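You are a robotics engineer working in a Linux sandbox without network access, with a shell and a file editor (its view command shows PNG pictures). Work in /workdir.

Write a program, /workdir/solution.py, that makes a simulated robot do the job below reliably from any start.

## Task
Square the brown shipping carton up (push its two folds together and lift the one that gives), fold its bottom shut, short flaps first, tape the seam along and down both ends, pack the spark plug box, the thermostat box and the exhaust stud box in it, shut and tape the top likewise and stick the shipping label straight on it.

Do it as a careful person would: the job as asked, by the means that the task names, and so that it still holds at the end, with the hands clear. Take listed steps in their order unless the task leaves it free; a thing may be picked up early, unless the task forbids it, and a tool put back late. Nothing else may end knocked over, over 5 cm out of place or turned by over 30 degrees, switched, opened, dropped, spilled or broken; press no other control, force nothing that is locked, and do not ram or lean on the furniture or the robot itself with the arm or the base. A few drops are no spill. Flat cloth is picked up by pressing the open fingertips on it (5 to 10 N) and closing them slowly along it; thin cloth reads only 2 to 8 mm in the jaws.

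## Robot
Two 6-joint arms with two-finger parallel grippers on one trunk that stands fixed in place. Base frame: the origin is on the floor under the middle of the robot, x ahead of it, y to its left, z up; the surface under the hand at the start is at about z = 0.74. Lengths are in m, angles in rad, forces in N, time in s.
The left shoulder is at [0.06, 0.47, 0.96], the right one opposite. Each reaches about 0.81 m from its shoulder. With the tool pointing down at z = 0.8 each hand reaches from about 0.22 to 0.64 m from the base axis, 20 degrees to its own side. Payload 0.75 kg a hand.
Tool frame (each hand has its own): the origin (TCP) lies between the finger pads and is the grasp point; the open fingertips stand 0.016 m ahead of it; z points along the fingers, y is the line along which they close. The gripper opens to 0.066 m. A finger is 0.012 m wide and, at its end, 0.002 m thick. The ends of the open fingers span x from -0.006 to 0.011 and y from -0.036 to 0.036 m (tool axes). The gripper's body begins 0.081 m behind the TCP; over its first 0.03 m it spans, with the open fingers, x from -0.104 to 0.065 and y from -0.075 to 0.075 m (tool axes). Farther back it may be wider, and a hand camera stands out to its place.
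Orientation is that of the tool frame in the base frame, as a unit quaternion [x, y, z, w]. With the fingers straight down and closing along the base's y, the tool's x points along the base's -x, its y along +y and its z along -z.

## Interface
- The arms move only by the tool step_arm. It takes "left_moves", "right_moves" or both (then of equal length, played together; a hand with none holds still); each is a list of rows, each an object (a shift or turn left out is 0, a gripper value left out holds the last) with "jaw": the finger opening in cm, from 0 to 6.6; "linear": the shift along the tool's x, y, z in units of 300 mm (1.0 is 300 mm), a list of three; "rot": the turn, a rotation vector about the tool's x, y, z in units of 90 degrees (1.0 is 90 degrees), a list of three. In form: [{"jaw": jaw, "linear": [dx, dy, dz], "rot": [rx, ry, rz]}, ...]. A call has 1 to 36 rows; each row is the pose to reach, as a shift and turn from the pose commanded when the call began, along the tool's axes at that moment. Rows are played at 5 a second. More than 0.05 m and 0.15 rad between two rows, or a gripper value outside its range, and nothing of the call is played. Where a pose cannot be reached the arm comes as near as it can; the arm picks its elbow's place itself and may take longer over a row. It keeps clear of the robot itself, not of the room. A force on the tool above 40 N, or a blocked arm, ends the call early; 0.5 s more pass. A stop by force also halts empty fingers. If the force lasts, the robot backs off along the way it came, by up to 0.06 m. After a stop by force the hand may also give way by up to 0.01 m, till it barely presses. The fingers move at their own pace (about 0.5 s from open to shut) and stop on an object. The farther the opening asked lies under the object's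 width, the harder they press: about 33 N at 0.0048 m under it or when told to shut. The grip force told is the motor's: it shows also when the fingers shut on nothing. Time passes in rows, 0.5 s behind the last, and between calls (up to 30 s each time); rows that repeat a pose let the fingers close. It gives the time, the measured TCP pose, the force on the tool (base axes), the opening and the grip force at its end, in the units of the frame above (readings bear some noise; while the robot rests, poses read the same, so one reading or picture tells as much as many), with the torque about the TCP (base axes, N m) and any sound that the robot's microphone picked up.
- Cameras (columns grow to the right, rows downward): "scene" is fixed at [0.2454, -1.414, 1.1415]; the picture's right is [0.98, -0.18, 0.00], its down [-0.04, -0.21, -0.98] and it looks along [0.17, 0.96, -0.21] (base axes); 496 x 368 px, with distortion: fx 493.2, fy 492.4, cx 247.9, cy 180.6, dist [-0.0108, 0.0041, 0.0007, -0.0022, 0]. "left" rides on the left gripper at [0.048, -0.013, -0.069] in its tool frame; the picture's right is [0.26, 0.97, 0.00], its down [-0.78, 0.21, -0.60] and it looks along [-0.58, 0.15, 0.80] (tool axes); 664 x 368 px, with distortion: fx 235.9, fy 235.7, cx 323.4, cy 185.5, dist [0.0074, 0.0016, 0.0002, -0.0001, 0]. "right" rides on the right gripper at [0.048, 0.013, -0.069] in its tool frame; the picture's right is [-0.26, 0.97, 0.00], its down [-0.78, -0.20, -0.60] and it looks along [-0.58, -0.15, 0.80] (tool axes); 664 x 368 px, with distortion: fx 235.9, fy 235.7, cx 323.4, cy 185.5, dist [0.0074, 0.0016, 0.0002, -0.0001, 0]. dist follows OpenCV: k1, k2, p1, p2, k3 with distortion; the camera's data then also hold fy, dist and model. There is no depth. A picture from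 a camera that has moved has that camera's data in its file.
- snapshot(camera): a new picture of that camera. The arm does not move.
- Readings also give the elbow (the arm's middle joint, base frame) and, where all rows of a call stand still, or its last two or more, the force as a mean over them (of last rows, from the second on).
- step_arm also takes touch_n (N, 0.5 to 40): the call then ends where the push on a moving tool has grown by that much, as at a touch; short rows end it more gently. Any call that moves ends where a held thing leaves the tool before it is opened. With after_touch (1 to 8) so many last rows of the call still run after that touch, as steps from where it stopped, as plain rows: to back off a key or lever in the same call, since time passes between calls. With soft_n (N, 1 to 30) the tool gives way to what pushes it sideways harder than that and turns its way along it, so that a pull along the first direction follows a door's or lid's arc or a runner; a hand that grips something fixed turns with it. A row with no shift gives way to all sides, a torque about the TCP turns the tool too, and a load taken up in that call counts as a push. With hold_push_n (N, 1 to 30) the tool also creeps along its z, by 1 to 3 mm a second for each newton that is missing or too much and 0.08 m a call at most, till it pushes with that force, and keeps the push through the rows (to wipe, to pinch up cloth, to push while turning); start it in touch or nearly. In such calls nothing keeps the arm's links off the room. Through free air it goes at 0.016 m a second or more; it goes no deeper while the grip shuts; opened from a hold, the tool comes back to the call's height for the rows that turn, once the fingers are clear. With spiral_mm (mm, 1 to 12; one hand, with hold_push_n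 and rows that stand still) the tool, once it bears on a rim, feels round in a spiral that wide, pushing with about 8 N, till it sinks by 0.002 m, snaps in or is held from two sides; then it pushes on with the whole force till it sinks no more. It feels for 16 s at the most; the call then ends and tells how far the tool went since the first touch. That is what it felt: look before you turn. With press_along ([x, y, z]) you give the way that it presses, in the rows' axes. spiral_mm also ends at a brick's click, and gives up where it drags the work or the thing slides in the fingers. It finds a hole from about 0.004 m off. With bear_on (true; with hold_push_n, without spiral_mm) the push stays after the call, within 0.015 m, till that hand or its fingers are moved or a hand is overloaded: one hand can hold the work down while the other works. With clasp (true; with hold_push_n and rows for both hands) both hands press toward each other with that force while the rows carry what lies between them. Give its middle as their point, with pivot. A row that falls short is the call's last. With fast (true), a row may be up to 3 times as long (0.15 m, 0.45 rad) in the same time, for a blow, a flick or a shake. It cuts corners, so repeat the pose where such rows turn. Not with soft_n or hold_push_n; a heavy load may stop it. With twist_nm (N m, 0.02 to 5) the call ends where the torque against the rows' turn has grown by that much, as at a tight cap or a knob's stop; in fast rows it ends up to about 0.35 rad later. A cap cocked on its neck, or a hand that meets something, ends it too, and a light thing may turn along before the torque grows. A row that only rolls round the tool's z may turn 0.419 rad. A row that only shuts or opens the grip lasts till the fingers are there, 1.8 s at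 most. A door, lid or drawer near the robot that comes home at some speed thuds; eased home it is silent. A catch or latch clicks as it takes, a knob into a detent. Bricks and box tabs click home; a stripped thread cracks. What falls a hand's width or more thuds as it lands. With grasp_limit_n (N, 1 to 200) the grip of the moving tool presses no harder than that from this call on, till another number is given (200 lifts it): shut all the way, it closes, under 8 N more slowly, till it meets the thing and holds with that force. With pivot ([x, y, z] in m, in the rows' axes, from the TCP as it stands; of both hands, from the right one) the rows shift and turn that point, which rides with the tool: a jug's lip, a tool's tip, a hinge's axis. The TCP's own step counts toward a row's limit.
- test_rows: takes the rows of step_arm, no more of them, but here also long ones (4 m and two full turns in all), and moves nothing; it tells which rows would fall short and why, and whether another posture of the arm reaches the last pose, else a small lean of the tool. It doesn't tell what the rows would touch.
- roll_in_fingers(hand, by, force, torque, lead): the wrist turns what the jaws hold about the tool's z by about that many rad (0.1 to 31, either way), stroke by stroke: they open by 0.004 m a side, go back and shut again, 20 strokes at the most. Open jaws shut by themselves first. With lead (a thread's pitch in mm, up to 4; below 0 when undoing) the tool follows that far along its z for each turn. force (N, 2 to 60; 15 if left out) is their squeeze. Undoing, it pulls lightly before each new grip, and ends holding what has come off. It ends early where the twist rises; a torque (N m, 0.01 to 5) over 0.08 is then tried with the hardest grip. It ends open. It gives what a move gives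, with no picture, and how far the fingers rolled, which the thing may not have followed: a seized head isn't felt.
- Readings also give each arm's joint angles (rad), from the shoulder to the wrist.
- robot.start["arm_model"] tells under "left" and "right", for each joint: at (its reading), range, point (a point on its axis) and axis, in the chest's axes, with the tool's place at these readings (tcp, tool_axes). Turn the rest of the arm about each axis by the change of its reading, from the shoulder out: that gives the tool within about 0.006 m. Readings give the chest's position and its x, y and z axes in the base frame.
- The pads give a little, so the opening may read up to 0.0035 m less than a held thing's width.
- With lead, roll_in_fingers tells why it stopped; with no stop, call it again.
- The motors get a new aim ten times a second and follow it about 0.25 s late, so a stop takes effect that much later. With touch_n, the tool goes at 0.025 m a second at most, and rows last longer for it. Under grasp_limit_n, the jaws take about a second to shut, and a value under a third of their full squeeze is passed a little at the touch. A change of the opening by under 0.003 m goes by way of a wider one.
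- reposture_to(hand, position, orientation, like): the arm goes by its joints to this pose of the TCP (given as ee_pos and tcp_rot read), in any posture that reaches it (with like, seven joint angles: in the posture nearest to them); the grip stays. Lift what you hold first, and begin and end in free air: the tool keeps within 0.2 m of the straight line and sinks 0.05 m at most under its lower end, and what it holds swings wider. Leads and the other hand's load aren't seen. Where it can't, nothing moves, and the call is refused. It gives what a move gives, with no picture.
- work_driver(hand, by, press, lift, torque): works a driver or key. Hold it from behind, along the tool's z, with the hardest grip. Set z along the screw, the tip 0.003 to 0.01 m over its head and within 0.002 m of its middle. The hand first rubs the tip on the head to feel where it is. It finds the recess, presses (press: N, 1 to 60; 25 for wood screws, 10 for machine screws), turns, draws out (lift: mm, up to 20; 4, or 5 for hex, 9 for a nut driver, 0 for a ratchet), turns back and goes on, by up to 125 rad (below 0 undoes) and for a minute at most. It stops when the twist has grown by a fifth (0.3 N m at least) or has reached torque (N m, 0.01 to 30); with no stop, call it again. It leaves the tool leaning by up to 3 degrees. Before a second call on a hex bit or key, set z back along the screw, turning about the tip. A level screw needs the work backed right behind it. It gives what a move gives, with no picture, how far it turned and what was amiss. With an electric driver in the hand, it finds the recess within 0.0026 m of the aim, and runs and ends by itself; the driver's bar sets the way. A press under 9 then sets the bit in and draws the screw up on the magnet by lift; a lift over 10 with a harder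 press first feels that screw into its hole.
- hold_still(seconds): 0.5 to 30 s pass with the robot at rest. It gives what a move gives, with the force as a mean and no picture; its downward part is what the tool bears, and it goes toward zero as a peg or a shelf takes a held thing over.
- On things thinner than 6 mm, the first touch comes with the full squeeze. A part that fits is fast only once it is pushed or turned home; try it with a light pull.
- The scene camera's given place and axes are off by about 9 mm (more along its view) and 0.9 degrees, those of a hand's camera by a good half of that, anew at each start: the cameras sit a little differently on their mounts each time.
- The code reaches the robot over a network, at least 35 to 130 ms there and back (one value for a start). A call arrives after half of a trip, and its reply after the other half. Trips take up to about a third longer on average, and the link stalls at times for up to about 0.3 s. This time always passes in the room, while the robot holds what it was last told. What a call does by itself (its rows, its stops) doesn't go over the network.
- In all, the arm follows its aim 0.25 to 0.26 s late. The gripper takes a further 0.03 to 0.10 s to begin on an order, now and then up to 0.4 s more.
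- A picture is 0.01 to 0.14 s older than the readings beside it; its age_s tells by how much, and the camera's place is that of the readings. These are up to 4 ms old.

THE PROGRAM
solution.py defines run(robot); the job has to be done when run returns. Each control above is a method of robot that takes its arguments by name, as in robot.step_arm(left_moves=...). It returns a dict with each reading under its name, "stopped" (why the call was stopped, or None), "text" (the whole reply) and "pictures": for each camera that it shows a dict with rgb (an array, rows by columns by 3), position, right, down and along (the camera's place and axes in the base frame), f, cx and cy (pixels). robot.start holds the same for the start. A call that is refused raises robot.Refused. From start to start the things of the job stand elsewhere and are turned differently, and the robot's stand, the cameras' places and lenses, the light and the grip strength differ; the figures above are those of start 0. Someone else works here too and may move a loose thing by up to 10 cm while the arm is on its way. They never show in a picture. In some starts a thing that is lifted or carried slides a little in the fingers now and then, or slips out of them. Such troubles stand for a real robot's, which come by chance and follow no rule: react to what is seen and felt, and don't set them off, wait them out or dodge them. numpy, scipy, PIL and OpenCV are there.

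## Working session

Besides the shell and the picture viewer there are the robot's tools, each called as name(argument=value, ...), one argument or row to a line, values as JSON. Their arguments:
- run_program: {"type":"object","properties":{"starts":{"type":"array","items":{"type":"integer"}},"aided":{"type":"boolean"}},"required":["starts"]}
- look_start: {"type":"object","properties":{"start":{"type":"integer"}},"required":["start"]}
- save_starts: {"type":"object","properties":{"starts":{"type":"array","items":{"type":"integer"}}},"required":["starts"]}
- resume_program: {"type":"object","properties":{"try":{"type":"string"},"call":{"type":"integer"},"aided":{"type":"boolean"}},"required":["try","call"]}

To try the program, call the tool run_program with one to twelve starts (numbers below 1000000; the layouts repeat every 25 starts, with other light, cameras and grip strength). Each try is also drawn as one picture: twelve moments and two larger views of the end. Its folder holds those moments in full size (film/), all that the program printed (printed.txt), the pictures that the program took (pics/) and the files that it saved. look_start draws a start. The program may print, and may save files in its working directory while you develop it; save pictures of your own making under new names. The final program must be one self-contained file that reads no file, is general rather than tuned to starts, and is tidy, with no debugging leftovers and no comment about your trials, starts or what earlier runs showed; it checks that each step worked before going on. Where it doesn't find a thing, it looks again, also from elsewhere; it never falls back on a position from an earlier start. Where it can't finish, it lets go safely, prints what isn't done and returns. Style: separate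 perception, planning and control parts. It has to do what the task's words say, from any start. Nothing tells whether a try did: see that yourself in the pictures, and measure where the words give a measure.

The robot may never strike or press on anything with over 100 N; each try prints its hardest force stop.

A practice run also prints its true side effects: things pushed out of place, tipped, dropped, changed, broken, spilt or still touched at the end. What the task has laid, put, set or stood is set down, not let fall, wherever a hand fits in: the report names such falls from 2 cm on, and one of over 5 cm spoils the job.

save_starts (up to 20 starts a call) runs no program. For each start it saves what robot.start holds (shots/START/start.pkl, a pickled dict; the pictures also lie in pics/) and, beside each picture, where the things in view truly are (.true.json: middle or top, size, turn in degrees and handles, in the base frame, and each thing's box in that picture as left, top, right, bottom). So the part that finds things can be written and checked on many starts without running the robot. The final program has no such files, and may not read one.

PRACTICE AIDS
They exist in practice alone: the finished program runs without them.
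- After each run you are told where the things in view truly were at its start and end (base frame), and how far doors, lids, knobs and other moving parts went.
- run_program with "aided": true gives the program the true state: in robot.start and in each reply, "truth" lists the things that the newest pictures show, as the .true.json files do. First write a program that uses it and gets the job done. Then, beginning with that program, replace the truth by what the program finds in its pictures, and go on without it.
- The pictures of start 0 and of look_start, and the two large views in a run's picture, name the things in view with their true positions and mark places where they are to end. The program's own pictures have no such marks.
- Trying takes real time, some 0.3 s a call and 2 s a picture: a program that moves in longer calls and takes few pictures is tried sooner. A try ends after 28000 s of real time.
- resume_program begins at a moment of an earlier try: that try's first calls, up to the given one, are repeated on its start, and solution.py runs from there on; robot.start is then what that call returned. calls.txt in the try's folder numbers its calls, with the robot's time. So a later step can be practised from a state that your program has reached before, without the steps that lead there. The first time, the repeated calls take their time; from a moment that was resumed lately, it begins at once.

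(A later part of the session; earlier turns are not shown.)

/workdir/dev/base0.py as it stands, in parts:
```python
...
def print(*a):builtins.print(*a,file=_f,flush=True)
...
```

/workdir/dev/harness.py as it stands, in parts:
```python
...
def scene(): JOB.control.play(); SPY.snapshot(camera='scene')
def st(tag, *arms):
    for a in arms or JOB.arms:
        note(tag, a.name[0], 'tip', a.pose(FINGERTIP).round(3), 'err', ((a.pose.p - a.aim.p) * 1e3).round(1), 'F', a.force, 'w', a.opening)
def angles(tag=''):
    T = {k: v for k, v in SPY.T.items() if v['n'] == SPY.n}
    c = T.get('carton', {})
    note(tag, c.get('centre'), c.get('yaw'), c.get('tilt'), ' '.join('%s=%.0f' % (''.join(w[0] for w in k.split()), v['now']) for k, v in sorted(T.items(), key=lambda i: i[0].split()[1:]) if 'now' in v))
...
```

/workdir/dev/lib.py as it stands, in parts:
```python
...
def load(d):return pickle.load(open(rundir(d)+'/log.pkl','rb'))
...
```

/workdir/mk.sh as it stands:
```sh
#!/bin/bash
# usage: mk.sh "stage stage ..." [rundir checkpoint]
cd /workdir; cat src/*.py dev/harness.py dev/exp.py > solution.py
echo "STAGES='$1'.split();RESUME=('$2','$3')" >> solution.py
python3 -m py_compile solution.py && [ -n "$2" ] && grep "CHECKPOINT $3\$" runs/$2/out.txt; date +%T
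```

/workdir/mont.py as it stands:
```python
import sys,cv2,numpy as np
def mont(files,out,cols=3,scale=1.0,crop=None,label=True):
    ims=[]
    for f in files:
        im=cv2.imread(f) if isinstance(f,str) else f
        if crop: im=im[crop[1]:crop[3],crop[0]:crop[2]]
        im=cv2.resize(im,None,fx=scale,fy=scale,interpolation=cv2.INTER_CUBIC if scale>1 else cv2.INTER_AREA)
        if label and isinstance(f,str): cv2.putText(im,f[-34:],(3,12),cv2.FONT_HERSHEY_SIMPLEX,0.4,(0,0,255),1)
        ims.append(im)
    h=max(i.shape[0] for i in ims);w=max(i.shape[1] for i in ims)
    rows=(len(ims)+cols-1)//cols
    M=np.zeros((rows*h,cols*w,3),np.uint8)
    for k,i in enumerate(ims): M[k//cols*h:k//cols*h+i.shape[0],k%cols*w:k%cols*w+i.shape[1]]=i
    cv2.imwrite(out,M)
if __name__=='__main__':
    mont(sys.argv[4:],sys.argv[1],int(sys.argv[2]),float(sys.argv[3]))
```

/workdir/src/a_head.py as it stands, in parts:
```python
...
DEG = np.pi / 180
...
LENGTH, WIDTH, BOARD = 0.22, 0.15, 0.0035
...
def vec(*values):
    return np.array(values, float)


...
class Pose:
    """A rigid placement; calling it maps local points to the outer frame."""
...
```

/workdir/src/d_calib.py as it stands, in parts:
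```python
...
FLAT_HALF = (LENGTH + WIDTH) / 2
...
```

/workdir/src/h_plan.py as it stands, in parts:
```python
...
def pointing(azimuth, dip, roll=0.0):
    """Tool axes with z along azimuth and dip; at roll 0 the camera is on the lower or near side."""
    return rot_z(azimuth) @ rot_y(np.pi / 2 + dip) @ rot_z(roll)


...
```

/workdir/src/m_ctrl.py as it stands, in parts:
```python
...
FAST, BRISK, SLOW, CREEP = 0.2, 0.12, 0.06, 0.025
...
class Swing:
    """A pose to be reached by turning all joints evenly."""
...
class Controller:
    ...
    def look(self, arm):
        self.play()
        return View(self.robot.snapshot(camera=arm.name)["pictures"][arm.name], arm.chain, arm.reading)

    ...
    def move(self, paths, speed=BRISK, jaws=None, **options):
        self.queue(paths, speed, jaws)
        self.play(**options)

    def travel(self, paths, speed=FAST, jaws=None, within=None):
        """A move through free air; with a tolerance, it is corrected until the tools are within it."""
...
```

```bash
cd /workdir && cat dev/harness.py dev/exp.py dev/dry.py dev/lib.py show.py tab.py; cat src/e_things.py
```

```text
# ---- development harness ----
import pickle, os, builtins, traceback, sys, time, types
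np.set_printoptions(precision=4, suppress=True, linewidth=220)
_out = open('out.txt', 'a')
class Spy:
    def __init__(s, robot):
        s._r = robot; s.start = robot.start; s.Refused = robot.Refused; s.n = 0; s.log = []; s.last = robot.start; s.T = {}; s.t = robot.start.get('time_s', 0)
        s.upd(robot.start)
    def upd(s, r):
        for x in r.get('truth', []): s.T[x['name'].replace('brown shipping ', '').replace('carton ', '')] = dict(x, n=s.n)
    def __getattr__(s, name):
        def call(**k):
            r = getattr(s._r, name)(**k); s.n += 1; s.upd(r)
            if 'time_s' in r: s.last = r; s.t = r['time_s']
            for key, v in r.items():
                if key not in s.start and key not in ('taken', 'stops so far', 'truth') and 'allow a turn' not in key and 'mean' not in key: note('!!', key, v)
            e = dict(n=s.n, kind=name, r=r, state={k: v for k, v in s.last.items() if k not in ('truth', 'pictures', 'text')}, args=k)
            if JOB: e['aim'] = {a.name: a.joints for a in JOB.arms}; e['errors'] = {a.name: a.chain.errors.copy() for a in JOB.arms}; e['white'] = {a.name: a.chain.white for a in JOB.arms}
            s.log.append(e)
            return r
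        return call
JOB = SPY = None
def note(*a): builtins.print('[%d %.0fs]' % (SPY.n, SPY.t), *a, file=_out, flush=True)
def scene(): JOB.control.play(); SPY.snapshot(camera='scene')
def st(tag, *arms):
    for a in arms or JOB.arms:
        note(tag, a.name[0], 'tip', a.pose(FINGERTIP).round(3), 'err', ((a.pose.p - a.aim.p) * 1e3).round(1), 'F', a.force, 'w', a.opening)
def angles(tag=''):
    T = {k: v for k, v in SPY.T.items() if v['n'] == SPY.n}
    c = T.get('carton', {})
    note(tag, c.get('centre'), c.get('yaw'), c.get('tilt'), ' '.join('%s=%.0f' % (''.join(w[0] for w in k.split()), v['now']) for k, v in sorted(T.items(), key=lambda i: i[0].split()[1:]) if 'now' in v))
class _P(pickle.Pickler):
    def persistent_id(s, o):
        if o is SPY: return 'spy'
        if isinstance(o, (type, types.FunctionType)) and globals().get(o.__name__) is o and o.__module__ == Pose.__module__: return 'g:' + o.__name__
class _U(pickle.Unpickler):
    def persistent_load(s, i): return SPY if i == 'spy' else globals()[i[2:]]
def checkpoint(name):
    JOB.control.play()
    if SPY.log and SPY.log[-1]['kind'] == 'snapshot': SPY.hold_still(seconds=0.5)
    with open('ck_%s.pkl' % name, 'wb') as f: _P(f).dump((JOB, SPY.n, SPY.T))
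    note('CHECKPOINT', name); builtins.print('ck', name, SPY.n)
def run(robot):
    global JOB, SPY
    SPY = Spy(robot); stages = list(STAGES)
    if robot.start.get('time_s', 1) > 0:
        JOB, SPY.n, SPY.T = _U(open('/workdir/runs/%s/ck_%s.pkl' % RESUME, 'rb')).load()
        if RESUME[1] in stages: stages = stages[stages.index(RESUME[1]) + 1:]
    else: JOB = Job(SPY)
    try:
        for name in stages:
            t = time.process_time()
            (getattr(JOB, name) if hasattr(JOB, name) else lambda: globals()[name](JOB))()
            note('cpu', round(time.process_time() - t, 1)); checkpoint(name)
    except Exception:
        note(traceback.format_exc()); builtins.print(traceback.format_exc()[-500:])
        for c in ('scene', 'left', 'right'): SPY.snapshot(camera=c)
    finally:
        pickle.dump(SPY.log, open('log.pkl', 'wb'))
def sq1(J):
    c=J.control;L,R=J.arms;C=J.calibration.carton;az=C.yaw
    note(SPY.T['back wall']['centre'],C((0.075,0,0)))
    RL=pointing(az,50*DEG);RR=pointing(az+np.pi,50*DEG,90*DEG)
    if R.chain.solve(tips_at(C((FLAT_HALF,0,0.01)),RR)) is None:note('other roll');RR=pointing(az+np.pi,50*DEG,-90*DEG)
    jaw=0.026
    def right(p):
        up=RR[:,1]*np.sign(RR[2,1]);return tips_at(C(p)+up*jaw/2,RR)
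    left=lambda p:Pose(C(p)-RL@vec(.009,0,.016),RL)
    c.travel({L:Swing(left((-FLAT_HALF-.02,0,.1))),R:Swing(right((FLAT_HALF+.015,0,.14)))},jaws={L:0.06,R:jaw})
    c.travel({L:left((-FLAT_HALF-.02,0,.012)),R:right((FLAT_HALF+.015,0,.012))},BRISK,within=.0015);st('above')
    c.move({L:left((-FLAT_HALF-.02,0,.0005)),R:right((FLAT_HALF+.015,0,.002))},CREEP);st('down');c.look(L);c.look(R);scene()
    c.move({L:left((-FLAT_HALF-.007,0,.0005)),R:right((FLAT_HALF-.007,0,.002))},CREEP);st('touch');c.look(L);c.look(R);scene();angles()
    piv=vec(FLAT_HALF-WIDTH,0,BOARD)
    arc=lambda a:right(piv+WIDTH*vec(np.cos(a),0,np.sin(a))+vec(-.007,0,-.0067))
    A=vec(2,12,30,60,90,110)*DEG
    for a,b in zip(A,A[1:]):
        c.move({R:lambda s:arc(a+s*(b-a))},SLOW);st('arc %.0f'%(b/DEG));c.look(R);scene();angles()
    for a,b in ((110,95),(95,80),(80,60),(60,40)):
        c.move({R:lambda s:arc((a+s*(b-a))*DEG)},SLOW);angles('back %d'%b)
    scene();angles();SPY.hold_still(seconds=10);angles()
import os,sys,pickle
os.makedirs('/tmp/dry',exist_ok=True);os.chdir('/tmp/dry');open('out.txt','w')
G={'__name__':'sol'};exec(compile(open('/workdir/solution.py').read(),'/workdir/solution.py','exec'),G)
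import numpy as np
d,ck=G['RESUME'];L=pickle.load(open(f'/workdir/runs/{d}/log.pkl','rb'))
class Fake:
    Refused=RuntimeError
    start=dict(L[-1]['state'],pictures={})
    t=1.
    def step_arm(s,**k):
        r=dict(s.start);s.t+=0.6+0.2*len(k.get('left_moves',[]));r['time_s']=s.t;r['stopped']=None
        for a in G['JOB'].arms:
            r[a.name+'_joint angles']=list(np.insert(a.goal,2,0));r[a.name+'_gripper_width']=max(a.jaw,float(os.environ.get('W',0.003)))
        return r
    hold_still=step_arm
    def snapshot(s,camera):
        for e in L[::-1]:
            if camera in e['r']['pictures']:return e['r']
        return dict(pictures=pickle.load(open('/workdir/shots/0/start.pkl','rb'))['pictures'])
G['run'](Fake());print(open('out.txt').read()[-int(os.environ.get('N',60)):])
import pickle,glob,sys,os,time
sys.path.insert(0,'/workdir')
from mont import mont
exec(compile(''.join(open(f).read() for f in sorted(glob.glob('/workdir/src/*.py'))),'/workdir/solution.py','exec'))
np.set_printoptions(precision=4,suppress=True,linewidth=220)
def note(*a):print(*a)
START=pickle.load(open('/workdir/shots/0/start.pkl','rb'))
CH={h:Chain(h,START) for h in('left','right')};LC,RC=CH['left'],CH['right']
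def rundir(d):return sorted(glob.glob(f'/workdir/runs/{d}*'))[0] if not os.path.isdir(f'/workdir/runs/{d}') else f'/workdir/runs/{d}'
def load(d):return pickle.load(open(rundir(d)+'/log.pkl','rb'))
def truth(r):return {x['name'].replace('brown shipping ','').replace('carton ',''):x for x in r.get('truth',[])}
class Fixed:
    white=None;name='scene'
    def __init__(s,p):
        U,_,V=np.linalg.svd(np.c_[p['right'],p['down'],p['along']]);s.P=Pose(p['position'],U@V);s.white=vec(0.03,-.15)
    def camera(s,r,e=None):return s.P
def views(d,scene=False):
    L=load(d);ch={h:Chain(h,START) for h in CH};o=[];T={}
    for h in ch:ch[h].errors=L[-1]['errors'][h];ch[h].white=L[-1]['white'][h]
    for e in L:
        T={**T,**truth(e['r'])}
        for h,p in e['r']['pictures'].items():
            if h=='scene' and not scene:continue
            v=View(p,Fixed(p),None) if h=='scene' else View(p,ch[h],six(e['state'][h+'_joint angles']))
            v.n=e['n'];v.T=T;v.state=e['state'];v.raw=p['rgb'];v.chains=ch;o.append(v)
    return o
def img(v,s=1,g=.8):return cv2.resize((255*(v.raw[...,::-1]/255.)**g).astype(np.uint8),None,fx=s,fy=s,interpolation=cv2.INTER_CUBIC)
def draw(im,v,P,col=(0,0,255),closed=True,pose=None):
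    s=im.shape[1]/v.size[0];cv2.polylines(im,[np.round(np.clip((v.project(P,pose)+.5)*s-.5,-1e4,1e4)*16).astype(np.int32)],closed,col,1,cv2.LINE_AA,4)
def drawblock(im,v,b,col=(0,0,255)):
    c=b.corners
    for f in([0,1,3,2],[4,5,7,6],[0,1,5,4],[2,3,7,6]):draw(im,v,c[f],col)
import sys,glob,os,re,cv2,numpy as np
from mont import mont
# show.py [run|-] [regex of pics] [cols] [scale] ; prints out.txt if first arg ends with '+'
a=sys.argv[1:]+[None]*5
d=a[0].rstrip('+') if a[0] else '-'
d=sorted(glob.glob('runs/*'))[-1] if d in('-','') else sorted(glob.glob('runs/'+d+'*'))[0]
if a[0] and a[0].endswith('+'):print(d);print(''.join(l[:230].rstrip('\n')+'\n' for l in open(d+'/out.txt')))
fs=[f for f in sorted(glob.glob(d+'/pics/*.png')+glob.glob(d+'/film/*.png')) if re.search(a[1] or 'pics',f)]
if a[4]:fs=eval('fs['+a[4]+']')
ims=[]
for f in fs:
    im=cv2.imread(f);im=(255*(im/255.)**.8).astype(np.uint8);cv2.putText(im,os.path.basename(f)[:-4],(3,16),0,.6,(0,0,255),2);ims.append(im)
if ims:mont(ims,'v/a.png',int(a[2] or 4),float(a[3] or .7))
print(len(ims),'pics');os.system('date +%T')
import pickle,json,numpy as np
def truth(i):
    d={}
    for c in ['scene','right','left']:
        t=json.load(open(f'shots/{i}/pics/000_{c}.true.json'))
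        for k,v in t.items():
            if isinstance(v,list):
                for x in v: d[x['name'].replace('brown shipping ','')]=x
    return d
if __name__=='__main__':
  names=set()
  for i in range(25):
    s=pickle.load(open(f'shots/{i}/start.pkl','rb')); d=truth(i); names|=set(d)
    def f(n):
        if n not in d: return '-'
        x=d[n]; return '%.2f,%.2f,%d'%(x['centre'][0],x['centre'][1],x.get('yaw',0))
    print(i,'C',f('carton'),'F',f('label feeder'),'|',f('spark plug box'),f('thermostat box'),f('exhaust stud box'),'sc',np.round(s['pictures']['scene']['position'],2),'f',s['pictures']['left']['f'])
  print(names)
  for i in range(25):
    d=truth(i)
    for n in d:
        if 'tape' in n or 'gun' in n: print(i,d[n])
  print(set(str((n,truth(i)[n]['size'])) for i in range(25) for n in truth(i) if 'size' in truth(i)[n]))

# =============================================================================
# Perception: the goods
# =============================================================================

GOODS = {"spark plug box": ("yellow", vec(0.048, 0.092, 0.04)), "thermostat box": ("green", vec(0.056, 0.07, 0.04)),
         "exhaust stud box": ("blue", vec(0.045, 0.075, 0.03))}
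CUBE = np.mgrid[0:2, 0:2, 0:2].reshape(3, -1).T - 0.5
COMPASS = np.array([direction(a)[:2] for a in np.arange(0, 360, 10) * DEG])


class Block:
    """A cuboid: the pose of its middle and its size."""

    def __init__(self, pose, size):
        self.pose, self.size = pose, np.array(size, float)

    @property
    def corners(self):
        return self.pose(CUBE * self.size)

    def distance(self, points):
        out = np.abs(self.pose.local(points)) - self.size / 2
        return np.linalg.norm(np.maximum(out, 0), axis=-1) + np.minimum(out.max(-1), 0)


def standing(place, size):
    return Block(on_table(*place, size[2] / 2), size)


class Silhouette:
    """How far a convex patch extends in each direction of a picture, where nothing cuts it off."""

    def __init__(self, view, mask, hidden):
        self.view, self.camera = view, view.pose
        pixels = cv2.convexHull(cv2.findNonZero(mask.astype(np.uint8)))[:, 0].astype(float)
        ends = pixels[(pixels @ COMPASS.T).argmax(0)]
        self.extent = (ends * COMPASS).sum(1)
        self.whole = view.shows(ends, 2) & (sample(hidden, ends) == 0)
        self.middle = ends.mean(0)

    def misfit(self, points):
        beyond = (self.view.project(points, self.camera) @ COMPASS.T).max(0) - self.extent
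        return np.where(self.whole, beyond, np.minimum(beyond, 0))


def patch(view, mask, height, span, least):
    """The largest piece of a mask that lies on the table, with the pieces within span of it; None if small."""
    count, labels, stats, middles = cv2.connectedComponentsWithStats(opened(mask, 3).astype(np.uint8))
    if count < 2:
        return None
    places = view.on_plane(middles[1:], (TABLE + height) * EZ)
    depth = view.pose.local(places)[:, 2]
    area = stats[1:, cv2.CC_STAT_AREA] * (depth / view.focal[0]) ** 2
    area *= (depth > 0) & (depth < 0.7) & (places[:, 0] > 0.12) & (places[:, 0] < 0.9)
    near = (np.linalg.norm(places - places[area.argmax()], axis=1) < span) & (area > 0.08 * area.max())
    return np.isin(labels, 1 + np.flatnonzero(near)) if area[near].sum() > least else None


def fit_silhouettes(silhouettes, points_at, starts):
    """The x, y and yaw at which a convex thing fills its silhouettes best, and the mean misfit in pixels."""
    def misfit(place):
        return np.concatenate([s.misfit(points_at(place)) for s in silhouettes])
    fits = [least_squares(misfit, start, loss="soft_l1", x_scale=(0.01, 0.01, 0.2), max_nfev=15) for start in starts]
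    best = min(fits, key=lambda fit: fit.cost)
    return best.x, np.abs(best.fun).sum() / max(1, sum(s.whole.sum() for s in silhouettes))


def find_goods(name, views):
    """One of the small boxes as a Block, on whichever face it lies, or None."""
    colour, size = GOODS[name]
    silhouettes = []
    for view in views:
        mask = patch(view, view.mask(colour), size[2] * 0.7, size[1], 0.0008)
        if mask is not None:
            others = np.any([view.mask(c) for c in COLOURS if c != colour], 0)
            silhouettes.append(Silhouette(view, mask, grown(view.robot_mask() | opened(others, 5), 7)))
    silhouettes = [s for s in silhouettes if s.whole.mean() > 0.6]
    if not silhouettes:
        return None
    x, y, _ = np.median([s.view.on_plane([s.middle], (TABLE + 0.02) * EZ)[0] for s in silhouettes], 0)
    found = []
    for handicap, lying in ((0, size), (0.25, size[[2, 1, 0]]), (0.25, size[[2, 0, 1]])):
        place, misfit = fit_silhouettes(silhouettes, lambda place: standing(place, lying).corners,
                                        [(x, y, yaw) for yaw in np.arange(4) * 45 * DEG])
        found.append((misfit + handicap, standing(place, lying)))
    misfit, block = min(found, key=lambda f: f[0])
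    block.misfit = misfit, len(silhouettes)
    return block if misfit < 2.5 else None
```

View /workdir/start0/pics/000_scene.png

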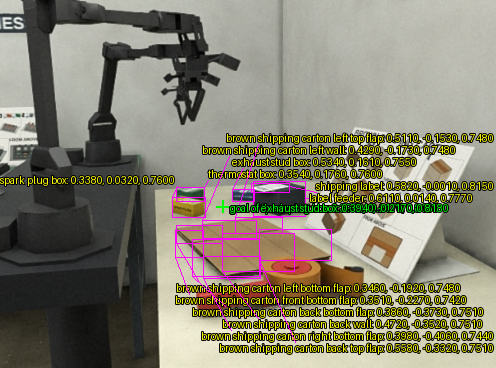

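```bash
cd /workdir && python3 tab.py | cut -c1-260 | head -32; ls runs runs/*; cat shots/14/pics/000_scene.true.json | python3 -c "
import json,sys
t=json.load(sys.stdin)
for k,v in t.items():
    if isinstance(v,list):
        for x in v: print(x)
    else: print(k,v)"
```

```text
0 C 0.44,-0.21,-77 F 0.61,0.01,-63 | 0.34,0.03,40 0.35,0.18,-137 0.53,0.16,66 sc [ 0.25 -1.41  1.14] f 235.9
1 C 0.47,-0.11,-109 F 0.57,0.13,-90 | 0.41,0.09,157 0.31,0.18,69 0.44,0.20,131 sc [-0.23  0.54  1.19] f 235.9
2 C 0.42,-0.08,-101 F 0.66,0.10,-66 | 0.55,0.28,171 0.35,0.17,173 0.49,0.12,145 sc [0.12 0.78 1.17] f 235.9
3 C - F - | 0.47,0.07,150 0.37,0.21,140 0.58,0.05,-68 sc [0.11 1.15 1.08] f 235.9
4 C 0.48,-0.17,-87 F 0.57,0.13,-90 | 0.45,0.23,-10 0.55,-0.02,-78 0.44,0.06,-145 sc [-0.01 -1.18  1.19] f 235.9
5 C 0.38,-0.13,-70 F - | 0.46,0.07,153 0.30,0.12,37 0.44,0.21,-33 sc [ 0.12 -0.95  1.18] f 235.9
6 C 0.44,-0.25,-129 F 0.58,-0.04,-70 | 0.41,-0.04,-76 0.45,0.09,-90 0.38,0.20,91 sc [-0.01 -0.3   2.11] f 235.9
7 C 0.38,-0.14,-87 F 0.56,0.14,-89 | 0.35,0.10,-70 0.42,0.20,133 0.59,-0.05,-95 sc [-0.06 -0.1   2.07] f 235.9
8 C 0.35,-0.06,-91 F - | 0.33,0.17,22 0.45,0.13,-173 0.45,0.30,-9 sc [ 0.02 -0.84  1.27] f 235.9
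9 C - F - | 0.41,0.10,18 0.40,0.28,118 0.50,0.11,32 sc [ 0.37 -0.7   1.56] f 235.9
10 C 0.28,-0.17,-86 F 0.62,0.00,-92 | 0.44,0.00,32 0.35,0.22,39 0.31,0.01,-75 sc [ 0.09 -0.17  1.85] f 235.9
11 C 0.36,-0.14,-63 F - | 0.31,0.11,92 0.37,0.27,39 0.40,0.06,11 sc [ 0.12 -0.86  1.28] f 235.9
12 C 0.34,-0.15,-61 F 0.58,0.16,-89 | 0.56,0.02,13 0.47,0.19,-84 0.41,0.06,167 sc [ 0.09 -0.91  1.1 ] f 235.9
13 C 0.41,-0.11,-58 F - | 0.43,0.26,-136 0.34,0.10,37 0.49,0.10,47 sc [ 0.22 -0.93  1.16] f 235.9
14 C 0.38,-0.10,-72 F - | 0.41,0.13,-172 0.34,0.24,-13 0.56,0.06,36 sc [ 0.07 -0.84  1.13] f 235.9
15 C 0.39,-0.14,-109 F 0.53,0.06,-90 | 0.39,0.22,22 0.29,0.26,175 0.37,0.05,-131 sc [0.09 0.11 1.76] f 235.9
16 C 0.39,-0.14,-95 F 0.57,0.13,-90 | 0.40,0.22,12 0.30,0.08,145 0.45,0.01,71 sc [0.12 0.74 1.26] f 235.9
17 C 0.51,-0.04,-85 F 0.62,0.22,-93 | 0.31,0.12,139 0.35,0.35,-165 0.47,0.13,-38 sc [ 0.12 -0.75  1.29] f 235.9
18 C 0.39,-0.10,-81 F - | 0.31,0.13,-174 0.46,0.28,-110 0.45,0.12,39 sc [-0.01 -1.24  1.21] f 235.9
19 C 0.38,-0.13,-104 F - | 0.56,-0.03,11 0.33,0.22,-18 0.30,0.05,-148 sc [ 0.1  -0.95  1.1 ] f 235.9
20 C 0.39,-0.12,-90 F 0.57,0.13,-90 | 0.38,0.03,-97 0.31,0.23,28 0.39,0.16,-167 sc [-0.   -0.23  2.11] f 235.9
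21 C 0.40,-0.24,-69 F 0.55,0.05,-115 | 0.33,-0.01,-57 0.40,0.11,29 0.36,0.21,84 sc [ 0.09 -0.95  1.05] f 235.9
22 C - F 0.64,0.11,-110 | 0.33,-0.00,-92 0.43,0.04,0 0.33,-0.17,59 sc [ 0.11 -0.97  1.09] f 235.9
23 C - F 0.50,0.33,-68 | 0.36,0.24,179 0.32,0.38,-68 0.47,0.14,150 sc [ 0.32 -0.8   1.25] f 235.9
24 C 0.47,-0.16,-89 F - | 0.37,0.08,50 0.49,0.18,134 0.50,0.05,110 sc [0.06 0.91 1.68] f 235.9
{'red tape gun', 'carton right wall', 'carton right top flap', 'carton front top flap', 'carton right bottom flap', 'carton back wall', 'carton left bottom flap', 'carton inside', 'carton front bottom flap', 'carton back top flap', 'spark plug box', 'label fee
6 {'name': 'red tape gun', 'centre': [0.404, -0.636, 0.769], 'size': [0.307, 0.125, 0.058], 'yaw': 10.0, 'tilt': 0, 'foot_top_z': [0.74, 0.798], 'handles': [[0.315, -0.669, 0.769]]}
10 {'name': 'red tape gun', 'centre': [0.404, -0.586, 0.769], 'size': [0.307, 0.125, 0.058], 'yaw': 10.0, 'tilt': 0, 'foot_top_z': [0.74, 0.798], 'handles': [[0.315, -0.619, 0.769]]}
24 {'name': 'red tape gun', 'centre': [0.504, -0.536, 0.769], 'size': [0.307, 0.125, 0.058], 'yaw': 10.0, 'tilt': 0, 'foot_top_z': [0.74, 0.798], 'handles': [[0.415, -0.569, 0.769]]}
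{"('spark plug box', [0.048, 0.092, 0.04])", "('exhaust stud box', [0.045, 0.075, 0.03])", "('thermostat box', [0.056, 0.07, 0.04])", "('carton', [0.22, 0.101, 0.004])", "('red tape gun', [0.307, 0.125, 0.058])", "('label feeder', [0.12, 0.118, 0.075])", "('ca
runs:
003_start10
004_start16
004_start20
004_start7
005_start17
006_start14
007_start14

runs/003_start10:
calls.txt
film
film.png
log.pkl
pics
printed.txt
solution.py

runs/004_start16:
calls.txt
film
film.png
log.pkl
out.txt
pics
printed.txt
solution.py

runs/004_start20:
calls.txt
film
film.png
log.pkl
out.txt
pics
printed.txt
solution.py

runs/004_start7:
calls.txt
film
film.png
log.pkl
out.txt
pics
printed.txt
solution.py

runs/005_start17:
calls.txt
film
film.png
log.pkl
out.txt
pics
printed.txt
solution.py

runs/006_start14:
calls.txt
ck_calibrate.pkl
film
film.png
log.pkl
out.txt
pics
printed.txt
solution.py

runs/007_start14:
calls.txt
film
film.png
log.pkl
out.txt
pics
printed.txt
solution.py
time_s 0.0
{'name': 'brown shipping carton', 'centre': [0.38, -0.102, 0.742], 'size': [0.22, 0.101, 0.004], 'yaw': -72.0, 'tilt': 0, 'foot_top_z': [0.74, 0.743]}
{'name': 'spark plug box', 'centre': [0.412, 0.134, 0.76], 'size': [0.048, 0.092, 0.04], 'yaw': -172.0, 'tilt': 0, 'foot_top_z': [0.74, 0.78], 'box': [150, 177, 190, 209]}
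{'name': 'brown shipping carton inside', 'top': [0.338, -0.117, 0.818], 'size': [0.208, 0.138], 'yaw': -72.0}
{'name': 'thermostat box', 'centre': [0.337, 0.244, 0.76], 'size': [0.056, 0.07, 0.04], 'yaw': -13.0, 'tilt': 0, 'foot_top_z': [0.74, 0.78], 'box': [109, 171, 136, 198]}
{'name': 'exhaust stud box', 'centre': [0.561, 0.061, 0.755], 'size': [0.045, 0.075, 0.03], 'yaw': 36.0, 'tilt': 0, 'foot_top_z': [0.74, 0.77], 'box': [226, 182, 264, 206]}
{'name': 'shipping label', 'centre': [0.55, 0.197, 0.815], 'size': [0.064, 0.1, 0.0], 'yaw': -88.0, 'tilt': 0, 'foot_top_z': [0.814, 0.816], 'box': [190, 149, 238, 161]}
{'name': 'brown shipping carton left wall', 'centre': [0.369, -0.069, 0.748], 'moves': 'turns', 'axis': [-0.95, -0.32, 0.0], 'pivot': [0.393, -0.14, 0.749], 'now': 2.0, 'shut_open': [90.0, 0.0], 'box': [141, 218, 234, 256]}
{'name': 'brown shipping carton left bottom flap', 'centre': [0.288, -0.096, 0.748], 'handles': [[0.268, -0.128, 0.749]], 'moves': 'turns', 'axis': [0.32, -0.95, 0.03], 'pivot': [0.324, -0.084, 0.748], 'now': 0.0, 'shut_open': [90.0, 0.0], 'box': [107, 233, 194, 272]}
{'name': 'brown shipping carton front bottom flap', 'centre': [0.296, -0.131, 0.742], 'handles': [[0.256, -0.106, 0.742]], 'moves': 'turns', 'axis': [-0.32, 0.95, 0.0], 'pivot': [0.332, -0.118, 0.742], 'now': 0.0, 'shut_open': [90.0, 0.0], 'box': [105, 248, 190, 294]}
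{'name': 'brown shipping carton left top flap', 'centre': [0.449, -0.042, 0.748], 'handles': [[0.478, -0.033, 0.748]], 'moves': 'turns', 'axis': [-0.32, 0.95, -0.03], 'pivot': [0.413, -0.054, 0.748], 'now': 0.0, 'shut_open': [90.0, 0.0], 'box': [181, 208, 260, 237]}
{'name': 'brown shipping carton front top flap', 'centre': [0.464, -0.074, 0.742], 'handles': [[0.492, -0.065, 0.742]], 'moves': 'turns', 'axis': [0.32, -0.95, 0.0], 'pivot': [0.428, -0.086, 0.742], 'now': 0.0, 'shut_open': [90.0, 0.0]}
{'name': 'brown shipping carton back wall', 'centre': [0.427, -0.245, 0.751], 'moves': 'turns', 'axis': [-0.95, -0.32, 0.0], 'pivot': [0.462, -0.349, 0.749], 'now': 178.0, 'shut_open': [90.0, 0.0], 'box': [193, 237, 340, 308]}
{'name': 'brown shipping carton back bottom flap', 'centre': [0.343, -0.273, 0.751], 'handles': [[0.326, -0.316, 0.751]], 'moves': 'turns', 'axis': [0.32, -0.95, 0.0], 'pivot': [0.379, -0.261, 0.751], 'now': 0.0, 'shut_open': [90.0, 0.0], 'box': [158, 257, 297, 331]}
{'name': 'brown shipping carton back top flap', 'centre': [0.512, -0.216, 0.751], 'handles': [[0.54, -0.207, 0.751]], 'moves': 'turns', 'axis': [-0.32, 0.95, 0.0], 'pivot': [0.475, -0.229, 0.751], 'now': 0.0, 'shut_open': [90.0, 0.0], 'box': [237, 225, 363, 279]}
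{'name': 'brown shipping carton right wall', 'centre': [0.439, -0.278, 0.744], 'moves': 'turns', 'axis': [-0.95, -0.32, 0.0], 'pivot': [0.415, -0.207, 0.743], 'now': 2.0, 'shut_open': [90.0, 0.0], 'box': [299, 282, 338, 309]}
{'name': 'brown shipping carton right bottom flap', 'centre': [0.358, -0.305, 0.744], 'handles': [[0.322, -0.291, 0.744]], 'moves': 'turns', 'axis': [-0.32, 0.95, -0.03], 'pivot': [0.394, -0.293, 0.744], 'now': -0.0, 'shut_open': [90.0, 0.0], 'box': [190, 293, 299, 333]}
```

```bash
cd /workdir && ls runs/006_start14/pics runs/003_start10/pics runs/004_start7/pics runs/007_start14/pics; python3 show.py 006 pics 4 0.7; cat runs/007_start14/printed.txt; cat runs/007_start14/out.txt | cut -c1-300
```

```text
runs/003_start10/pics:
000_left.json
000_left.png
000_right.json
000_right.png
000_scene.json
000_scene.png
002_right.json
002_right.png
007_right.json
007_right.png
011_right.json
011_right.png
016_right.json
016_right.png
021_right.json
021_right.png
026_right.json
026_right.png
031_right.json
031_right.png
036_right.json
036_right.png
041_right.json
041_right.png
045_right.json
045_right.png
047_left.json
047_left.png
049_left.json
049_left.png

runs/004_start7/pics:
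000_left.json
000_left.png
000_right.json
000_right.png
000_scene.json
000_scene.png
004_left.json
004_left.png
006_left.json
006_left.png
009_left.json
009_left.png
013_left.json
013_left.png
014_scene.json
014_scene.png
016_left.json
016_left.png
019_left.json
019_left.png
021_left.json
021_left.png
024_left.json
024_left.png
025_scene.json
025_scene.png
027_left.json
027_left.png
030_left.json
030_left.png
032_left.json
032_left.png
034_left.json
034_left.png
035_scene.json
035_scene.png
037_left.json
037_left.png
039_left.json
039_left.png
041_left.json
041_left.png
044_left.json
044_left.png
045_scene.json
045_scene.png
048_left.json
048_left.png
050_left.json
050_left.png
053_left.json
053_left.png
056_left.json
056_left.png
057_scene.json
057_scene.png
060_left.json
060_left.png
062_left.json
062_left.png
065_left.json
065_left.png
067_left.json
067_left.png
072_right.json
072_right.png
075_right.json
075_right.png
077_right.json
077_right.png
079_right.json
079_right.png
080_scene.json
080_scene.png
082_right.json
082_right.png
085_right.json
085_right.png
087_right.json
087_right.png
089_right.json
089_right.png
090_scene.json
090_scene.png
092_right.json
092_right.png
095_right.json
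095_right.png
097_right.json
097_right.png
100_right.json
100_right.png
101_scene.json
101_scene.png
103_right.json
103_right.png
105_right.json
105_right.png
107_right.json
107_right.png
110_right.json
110_right.png
111_scene.json
111_scene.png
113_right.json
113_right.png
115_right.json
115_right.png
118_right.json
118_right.png
120_right.json
120_right.png
121_scene.json
121_scene.png
123_right.json
123_right.png
125_right.json
125_right.png
128_right.json
128_right.png
130_right.json
130_right.png

runs/006_start14/pics:
000_left.json
000_left.png
000_right.json
000_right.png
000_scene.json
000_scene.png
002_left.json
002_left.png
003_right.json
003_right.png
006_left.json
006_left.png
007_right.json
007_right.png
010_left.json
010_left.png
012_left.json
012_left.png
015_left.json
015_left.png
017_left.json
017_left.png
020_left.json
020_left.png
022_left.json
022_left.png
025_right.json
025_right.png
027_right.json
027_right.png
030_right.json
030_right.png
033_right.json
033_right.png
035_right.json
035_right.png
038_right.json
038_right.png
042_scene.json
042_scene.png
043_left.json
043_left.png
044_right.json
044_right.png

runs/007_start14/pics:
046_scene.json
046_scene.png
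047_left.json
047_left.png
048_right.json
048_right.png
21:48:52
22 pics
02,0,.012)),R:right((FLAT_HALF+.015,0,.012))},BRISK,within=.0015);st('above')
    ~~~~~~~~^^^^^^^^^^^^^^^^^^^^^^^^^^^^^^^^^^^^^^^^^^^^^^^^^^^^^^^^^^^^^^^^^^^^^^^^^^^^^^^^^^^^^^^
  File "solution.py", line 734, in travel
    self.play()
    ~~~~~~~~~^^
  File "solution.py", line 715, in play
    raise Blocked(trouble)
<run_path>.Blocked: stopped in row 1 (right hand): the force on the tool passed its limit at 42 N (the readings are from after the stop); the commanded pose is now the measured one

[31 56s] [0.427, -0.245, 0.751] [ 0.4285 -0.245   0.74  ]
[35 66s] !! stopped in row 1 (right hand) the force on the tool passed its limit at 42 N (the readings are from after the stop); the commanded pose is now the measured one
[35 66s] Traceback (most recent call last):
  File "solution.py", line 832, in run
    (getattr(JOB, name) if hasattr(JOB, name) else lambda: globals()[name](JOB))()
    ~~~~~~~~~~~~~~~~~~~~~~~~~~~~~~~~~~~~~~~~~~~~~~~~~~~~~~~~~~~~~~~~~~~~~~~~~~~~^^
  File "solution.py", line 832, in <lambda>
    (getattr(JOB, name) if hasattr(JOB, name) else lambda: globals()[name](JOB))()
                                                           ~~~~~~~~~~~~~~~^^^^^
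  File "solution.py", line 849, in sq1
    c.travel({L:left((-FLAT_HALF-.02,0,.012)),R:right((FLAT_HALF+.015,0,.012))},BRISK,within=.0015);st('above')
    ~~~~~~~~^^^^^^^^^^^^^^^^^^^^^^^^^^^^^^^^^^^^^^^^^^^^^^^^^^^^^^^^^^^^^^^^^^^^^^^^^^^^^^^^^^^^^^^
  File "solution.py", line 734, in travel
    self.play()
    ~~~~~~~~~^^
  File "solution.py", line 715, in play
    raise Blocked(trouble)
<run_path>.Blocked: stopped in row 1 (right hand): the force on the tool passed its limit at 42 N (the readings are from after the stop); the commanded pose is now the measured one
```

View /workdir/v/a.png

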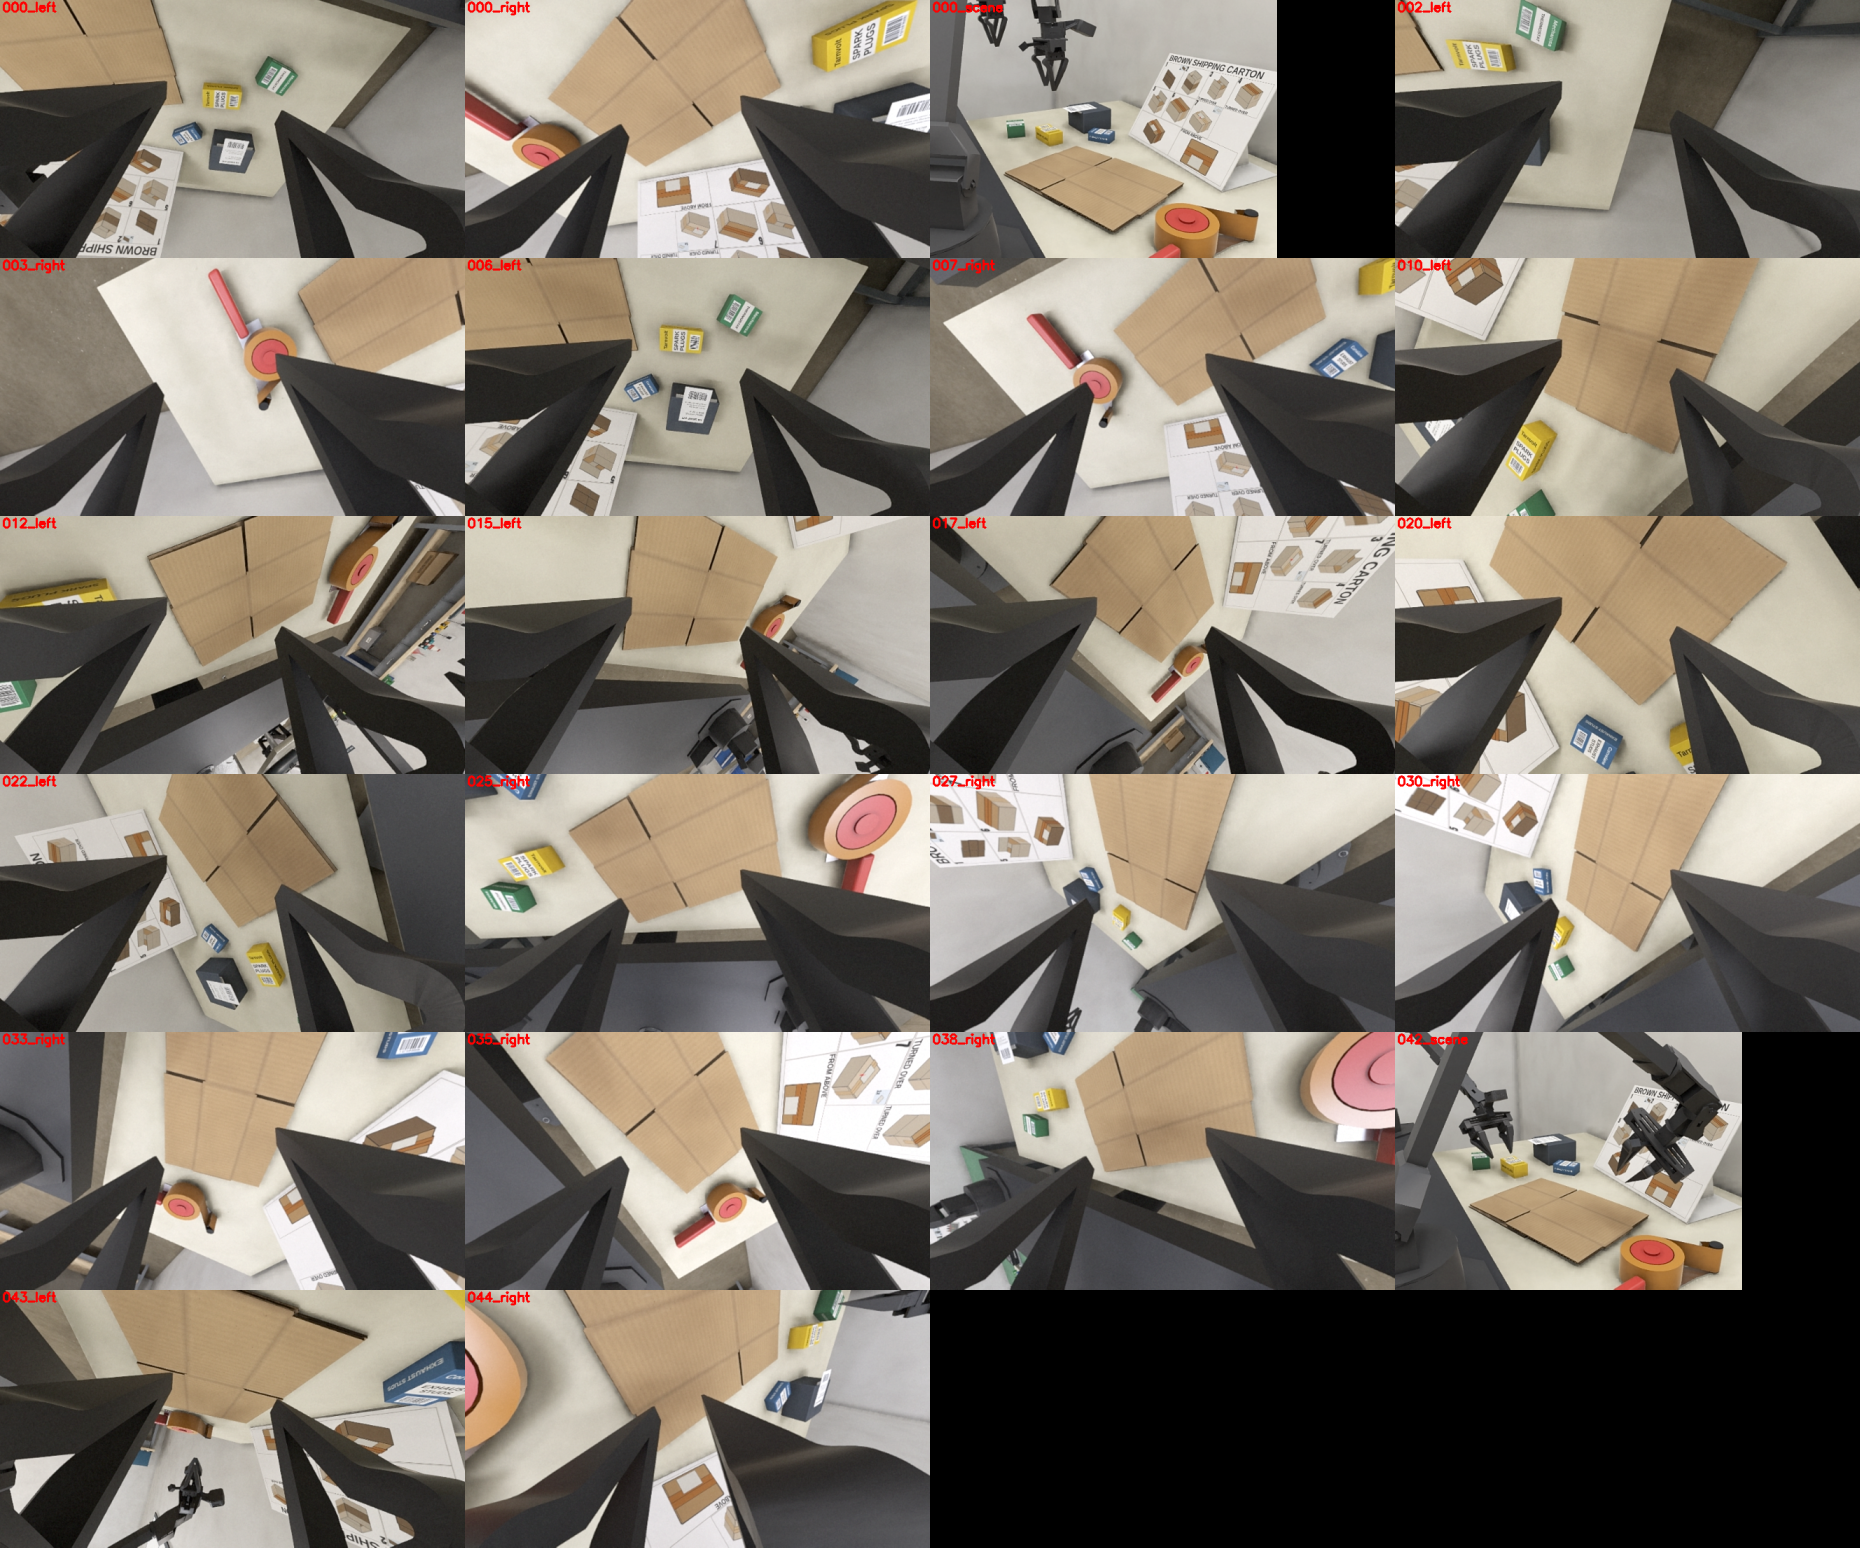

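```bash
cd /workdir && cat > dev/exp.py <<'EOF'
def wall():
    return SPY.T['right wall']['now'] if SPY.T['right wall']['n']>=SPY.T['left wall']['n'] else SPY.T['left wall']['now']
def sq2(J):
    c=J.control;L,R=J.arms;C=J.calibration.carton;az=C.yaw
    RL=pointing(az,48*DEG)
    def right(p,dip=74):
        RR=pointing(az+np.pi,dip*DEG);return Pose(C(p)-RR@vec(-.001,0,.016),RR)
    left=lambda p:Pose(C(p)-RL@vec(.009,0,.016),RL)
    c.travel({L:Swing(left((-FLAT_HALF-.02,0,.1))),R:Swing(right((FLAT_HALF+.012,0,.12)))},jaws={L:0.06,R:0.06})
    c.travel({L:left((-FLAT_HALF-.02,0,.012)),R:right((FLAT_HALF+.012,0,.012))},BRISK,within=.0015);st('above')
    c.move({L:left((-FLAT_HALF-.02,0,.0005)),R:right((FLAT_HALF+.012,0,.004))},CREEP);st('down')
    c.move({L:left((-FLAT_HALF-.005,0,.0005)),R:right((FLAT_HALF-.003,0,.004))},CREEP);st('touch');c.look(L);c.look(R);scene();angles()
    piv=vec(FLAT_HALF-WIDTH,0,BOARD)
    def arc(a):
        dip=np.interp(a/DEG,[2,40],[74,45])
        return right(piv+WIDTH*vec(np.cos(a),0,np.sin(a))+vec(np.interp(a/DEG,[2,30,90],[-.004,-.006,-.004]),0,np.interp(a/DEG,[2,12,40],[-.005,-.005,-.015])),dip)
    A=vec(2,12,30,60,90)*DEG
    for a,b in zip(A,A[1:]):
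        c.move({R:lambda s:arc(a+s*(b-a))},SLOW);st('arc %.0f'%(b/DEG));scene();angles()
    for a,b in ((90,80),(80,70),(70,60),(60,50),(50,40)):
        c.move({R:lambda s:arc((a+s*(b-a))*DEG)},SLOW);angles('back %d'%b)
        if wall()>b+8:break
    scene();angles();SPY.hold_still(seconds=10);angles()
    c.move({R:lambda s:arc((b+s*(90-b))*DEG)},SLOW);angles('again');SPY.hold_still(seconds=20);angles()
    for a,b in ((90,80),(80,70),(70,60),(60,50),(50,40)):
        c.move({R:lambda s:arc((a+s*(b-a))*DEG)},SLOW);angles('back %d'%b)
        if wall()>b+8:break
    c.move({R:lambda s:arc((b+s*(90-b))*DEG)},SLOW);angles('again');c.look(L);c.look(R);scene()
EOF
./mk.sh "calibrate sq2" 006_start14 calibrate; N=600 python3 dev/dry.py
```

```text
[31 56s] CHECKPOINT calibrate
21:49:52
ck sq2 66
e 
[50 29s] back 60 None None None 
[51 31s] back 50 None None None 
[52 33s] back 40 None None None 
[53 33s] !! text taken
[53 33s]  None None None lbf=0 fbf=0 rbf=-0 ltf=0 ftf=0 btf=0 rtf=-0 lw=2 bw=178 rw=2
[54 33s]  None None None 
[55 36s] again None None None 
[56 37s]  None None None 
[57 39s] back 80 None None None 
[58 40s] back 70 None None None 
[59 42s] back 60 None None None 
[60 43s] back 50 None None None 
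[61 45s] back 40 None None None 
[62 48s] again None None None 
[63 48s] !! text taken
[64 48s] !! text taken
[65 48s] !! text taken
[65 48s] cpu 0.2
[66 49s] CHECKPOINT sq2
```

resume_program(
  try="006_start14",
  call=31,
  aided=true,
)

```text
start 14: the program ran to its end; ended at 79 s after 18 calls; force stops 1, the hardest at 40 N; side effects: pc carton right is still touched; picture: runs/008_start14/film.png
truly, at the start (base frame, m): brown shipping carton middle [0.38, -0.102, 0.742], turned -72.0 degrees; spark plug box middle [0.412, 0.134, 0.76], turned -172.0 degrees; brown shipping carton inside top [0.338, -0.117, 0.818], turned -72.0 degrees; thermostat box middle [0.337, 0.244, 0.76], turned -13.0 degrees; exhaust stud box middle [0.561, 0.061, 0.755], turned 36.0 degrees; shipping label middle [0.55, 0.197, 0.815], turned -88.0 degrees; brown shipping carton left wall middle [0.369, -0.069, 0.748], turned to 2.0 degrees (shut 90.0, open 0.0); brown shipping carton left bottom flap middle [0.288, -0.096, 0.748], turned to 0.0 degrees (shut 90.0, open 0.0); brown shipping carton front bottom flap middle [0.296, -0.131, 0.742], turned to 0.0 degrees (shut 90.0, open 0.0); brown shipping carton left top flap middle [0.449, -0.042, 0.748], turned to 0.0 degrees (shut 90.0, open 0.0); brown shipping carton front top flap middle [0.464, -0.074, 0.742], turned to 0.0 degrees (shut 90.0, open 0.0); brown shipping carton back wall middle [0.427, -0.245, 0.751], turned to 178.0 degrees (shut 90.0, open 0.0); brown shipping carton back bottom flap middle [0.343, -0.273, 0.751], turned to 0.0 degrees (shut 90.0, open 0.0); brown shipping carton back top flap middle [0.512, -0.216, 0.751], turned to 0.0 degrees (shut 90.0, open 0.0); brown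 shipping carton right wall middle [0.439, -0.278, 0.744], turned to 2.0 degrees (shut 90.0, open 0.0); brown shipping carton right bottom flap middle [0.358, -0.305, 0.744], turned to -0.0 degrees (shut 90.0, open 0.0)
truly, at the end (base frame, m): brown shipping carton middle [0.38, -0.099, 0.774], turned -71.0 degrees; spark plug box middle [0.412, 0.134, 0.76], turned -172.0 degrees; brown shipping carton inside top [0.331, -0.092, 0.847], turned -71.0 degrees; thermostat box middle [0.337, 0.244, 0.76], turned -13.0 degrees; exhaust stud box middle [0.561, 0.061, 0.755], turned 36.0 degrees; shipping label middle [0.55, 0.197, 0.815], turned -88.0 degrees; brown shipping carton left wall middle [0.369, -0.065, 0.77], turned to 2.0 degrees (shut 90.0, open 0.0); brown shipping carton right wall middle [0.438, -0.265, 0.83], turned to 2.0 degrees (shut 90.0, open 0.0); brown shipping carton left top flap middle [0.449, -0.037, 0.77], turned to 0.0 degrees (shut 90.0, open 0.0); brown shipping carton left bottom flap middle [0.289, -0.092, 0.77], turned to 0.0 degrees (shut 90.0, open 0.0); brown shipping carton right bottom flap middle [0.357, -0.293, 0.83], turned to -0.0 degrees (shut 90.0, open 0.0); brown shipping carton right top flap middle [0.518, -0.238, 0.83], turned to -0.0 degrees (shut 90.0, open 0.0); brown shipping carton back wall middle [0.426, -0.232, 0.826], turned to 178.0 degrees (shut 90.0, open 0.0); brown shipping carton front top flap middle [0.464, -0.07, 0.774], turned to 0.0 degrees (shut 90.0, open 0.0); brown shipping carton front bottom flap middle [0.296, -0.127, 0.774], turned to 0.0 degrees (shut 90.0, open 0.0); brown shipping carton back bottom flap middle [0.342, -0.26, 0.826], turned to 0.0 degrees (shut 90.0, open 0.0)
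truly, parts that move: brown shipping carton left wall turns from 90 (shut) to 0 (open) degrees: 2 at the start, 2 to 2 on the way, 2 at the end; brown shipping carton left bottom flap turns from 90 (shut) to 0 (open) degrees: 0 at the start, 0 to 0 on the way, 0 at the end; brown shipping carton front bottom flap turns from 90 (shut) to 0 (open) degrees: 0 at the start, 0 to 0 on the way, 0 at the end; brown shipping carton left top flap turns from 90 (shut) to 0 (open) degrees: 0 at the start, 0 to 0 on the way, 0 at the end; brown shipping carton front top flap turns from 90 (shut) to 0 (open) degrees: 0 at the start, 0 to 0 on the way, 0 at the end; brown shipping carton back wall turns from 90 (shut) to 0 (open) degrees: 178 at the start, 178 to 178 on the way, 178 at the end; brown shipping carton back bottom flap turns from 90 (shut) to 0 (open) degrees: 0 at the start, 0 to 0 on the way, 0 at the end; brown shipping carton back top flap turns from 90 (shut) to 0 (open) degrees: 0 at the start, 0 to 0 on the way, 0 at the end
"solution.py", line 965, in sq2
    c.move({R:lambda s:arc(a+s*(b-a))},SLOW);st('arc %.0f'%(b/DEG));scene();angles()
    ~~~~~~^^^^^^^^^^^^^^^^^^^^^^^^^^^^^^^^^^
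  File "solution.py", line 827, in move
    self.play(**options)
    ~~~~~~~~~^^^^^^^^^^^
  File "solution.py", line 823, in play
    raise Blocked(trouble)
<run_path>.Blocked: stopped in row 9 (right hand): the force on the tool passed its limit at 40 N (the readings are from after the stop); the commanded pose is now the measured one
```

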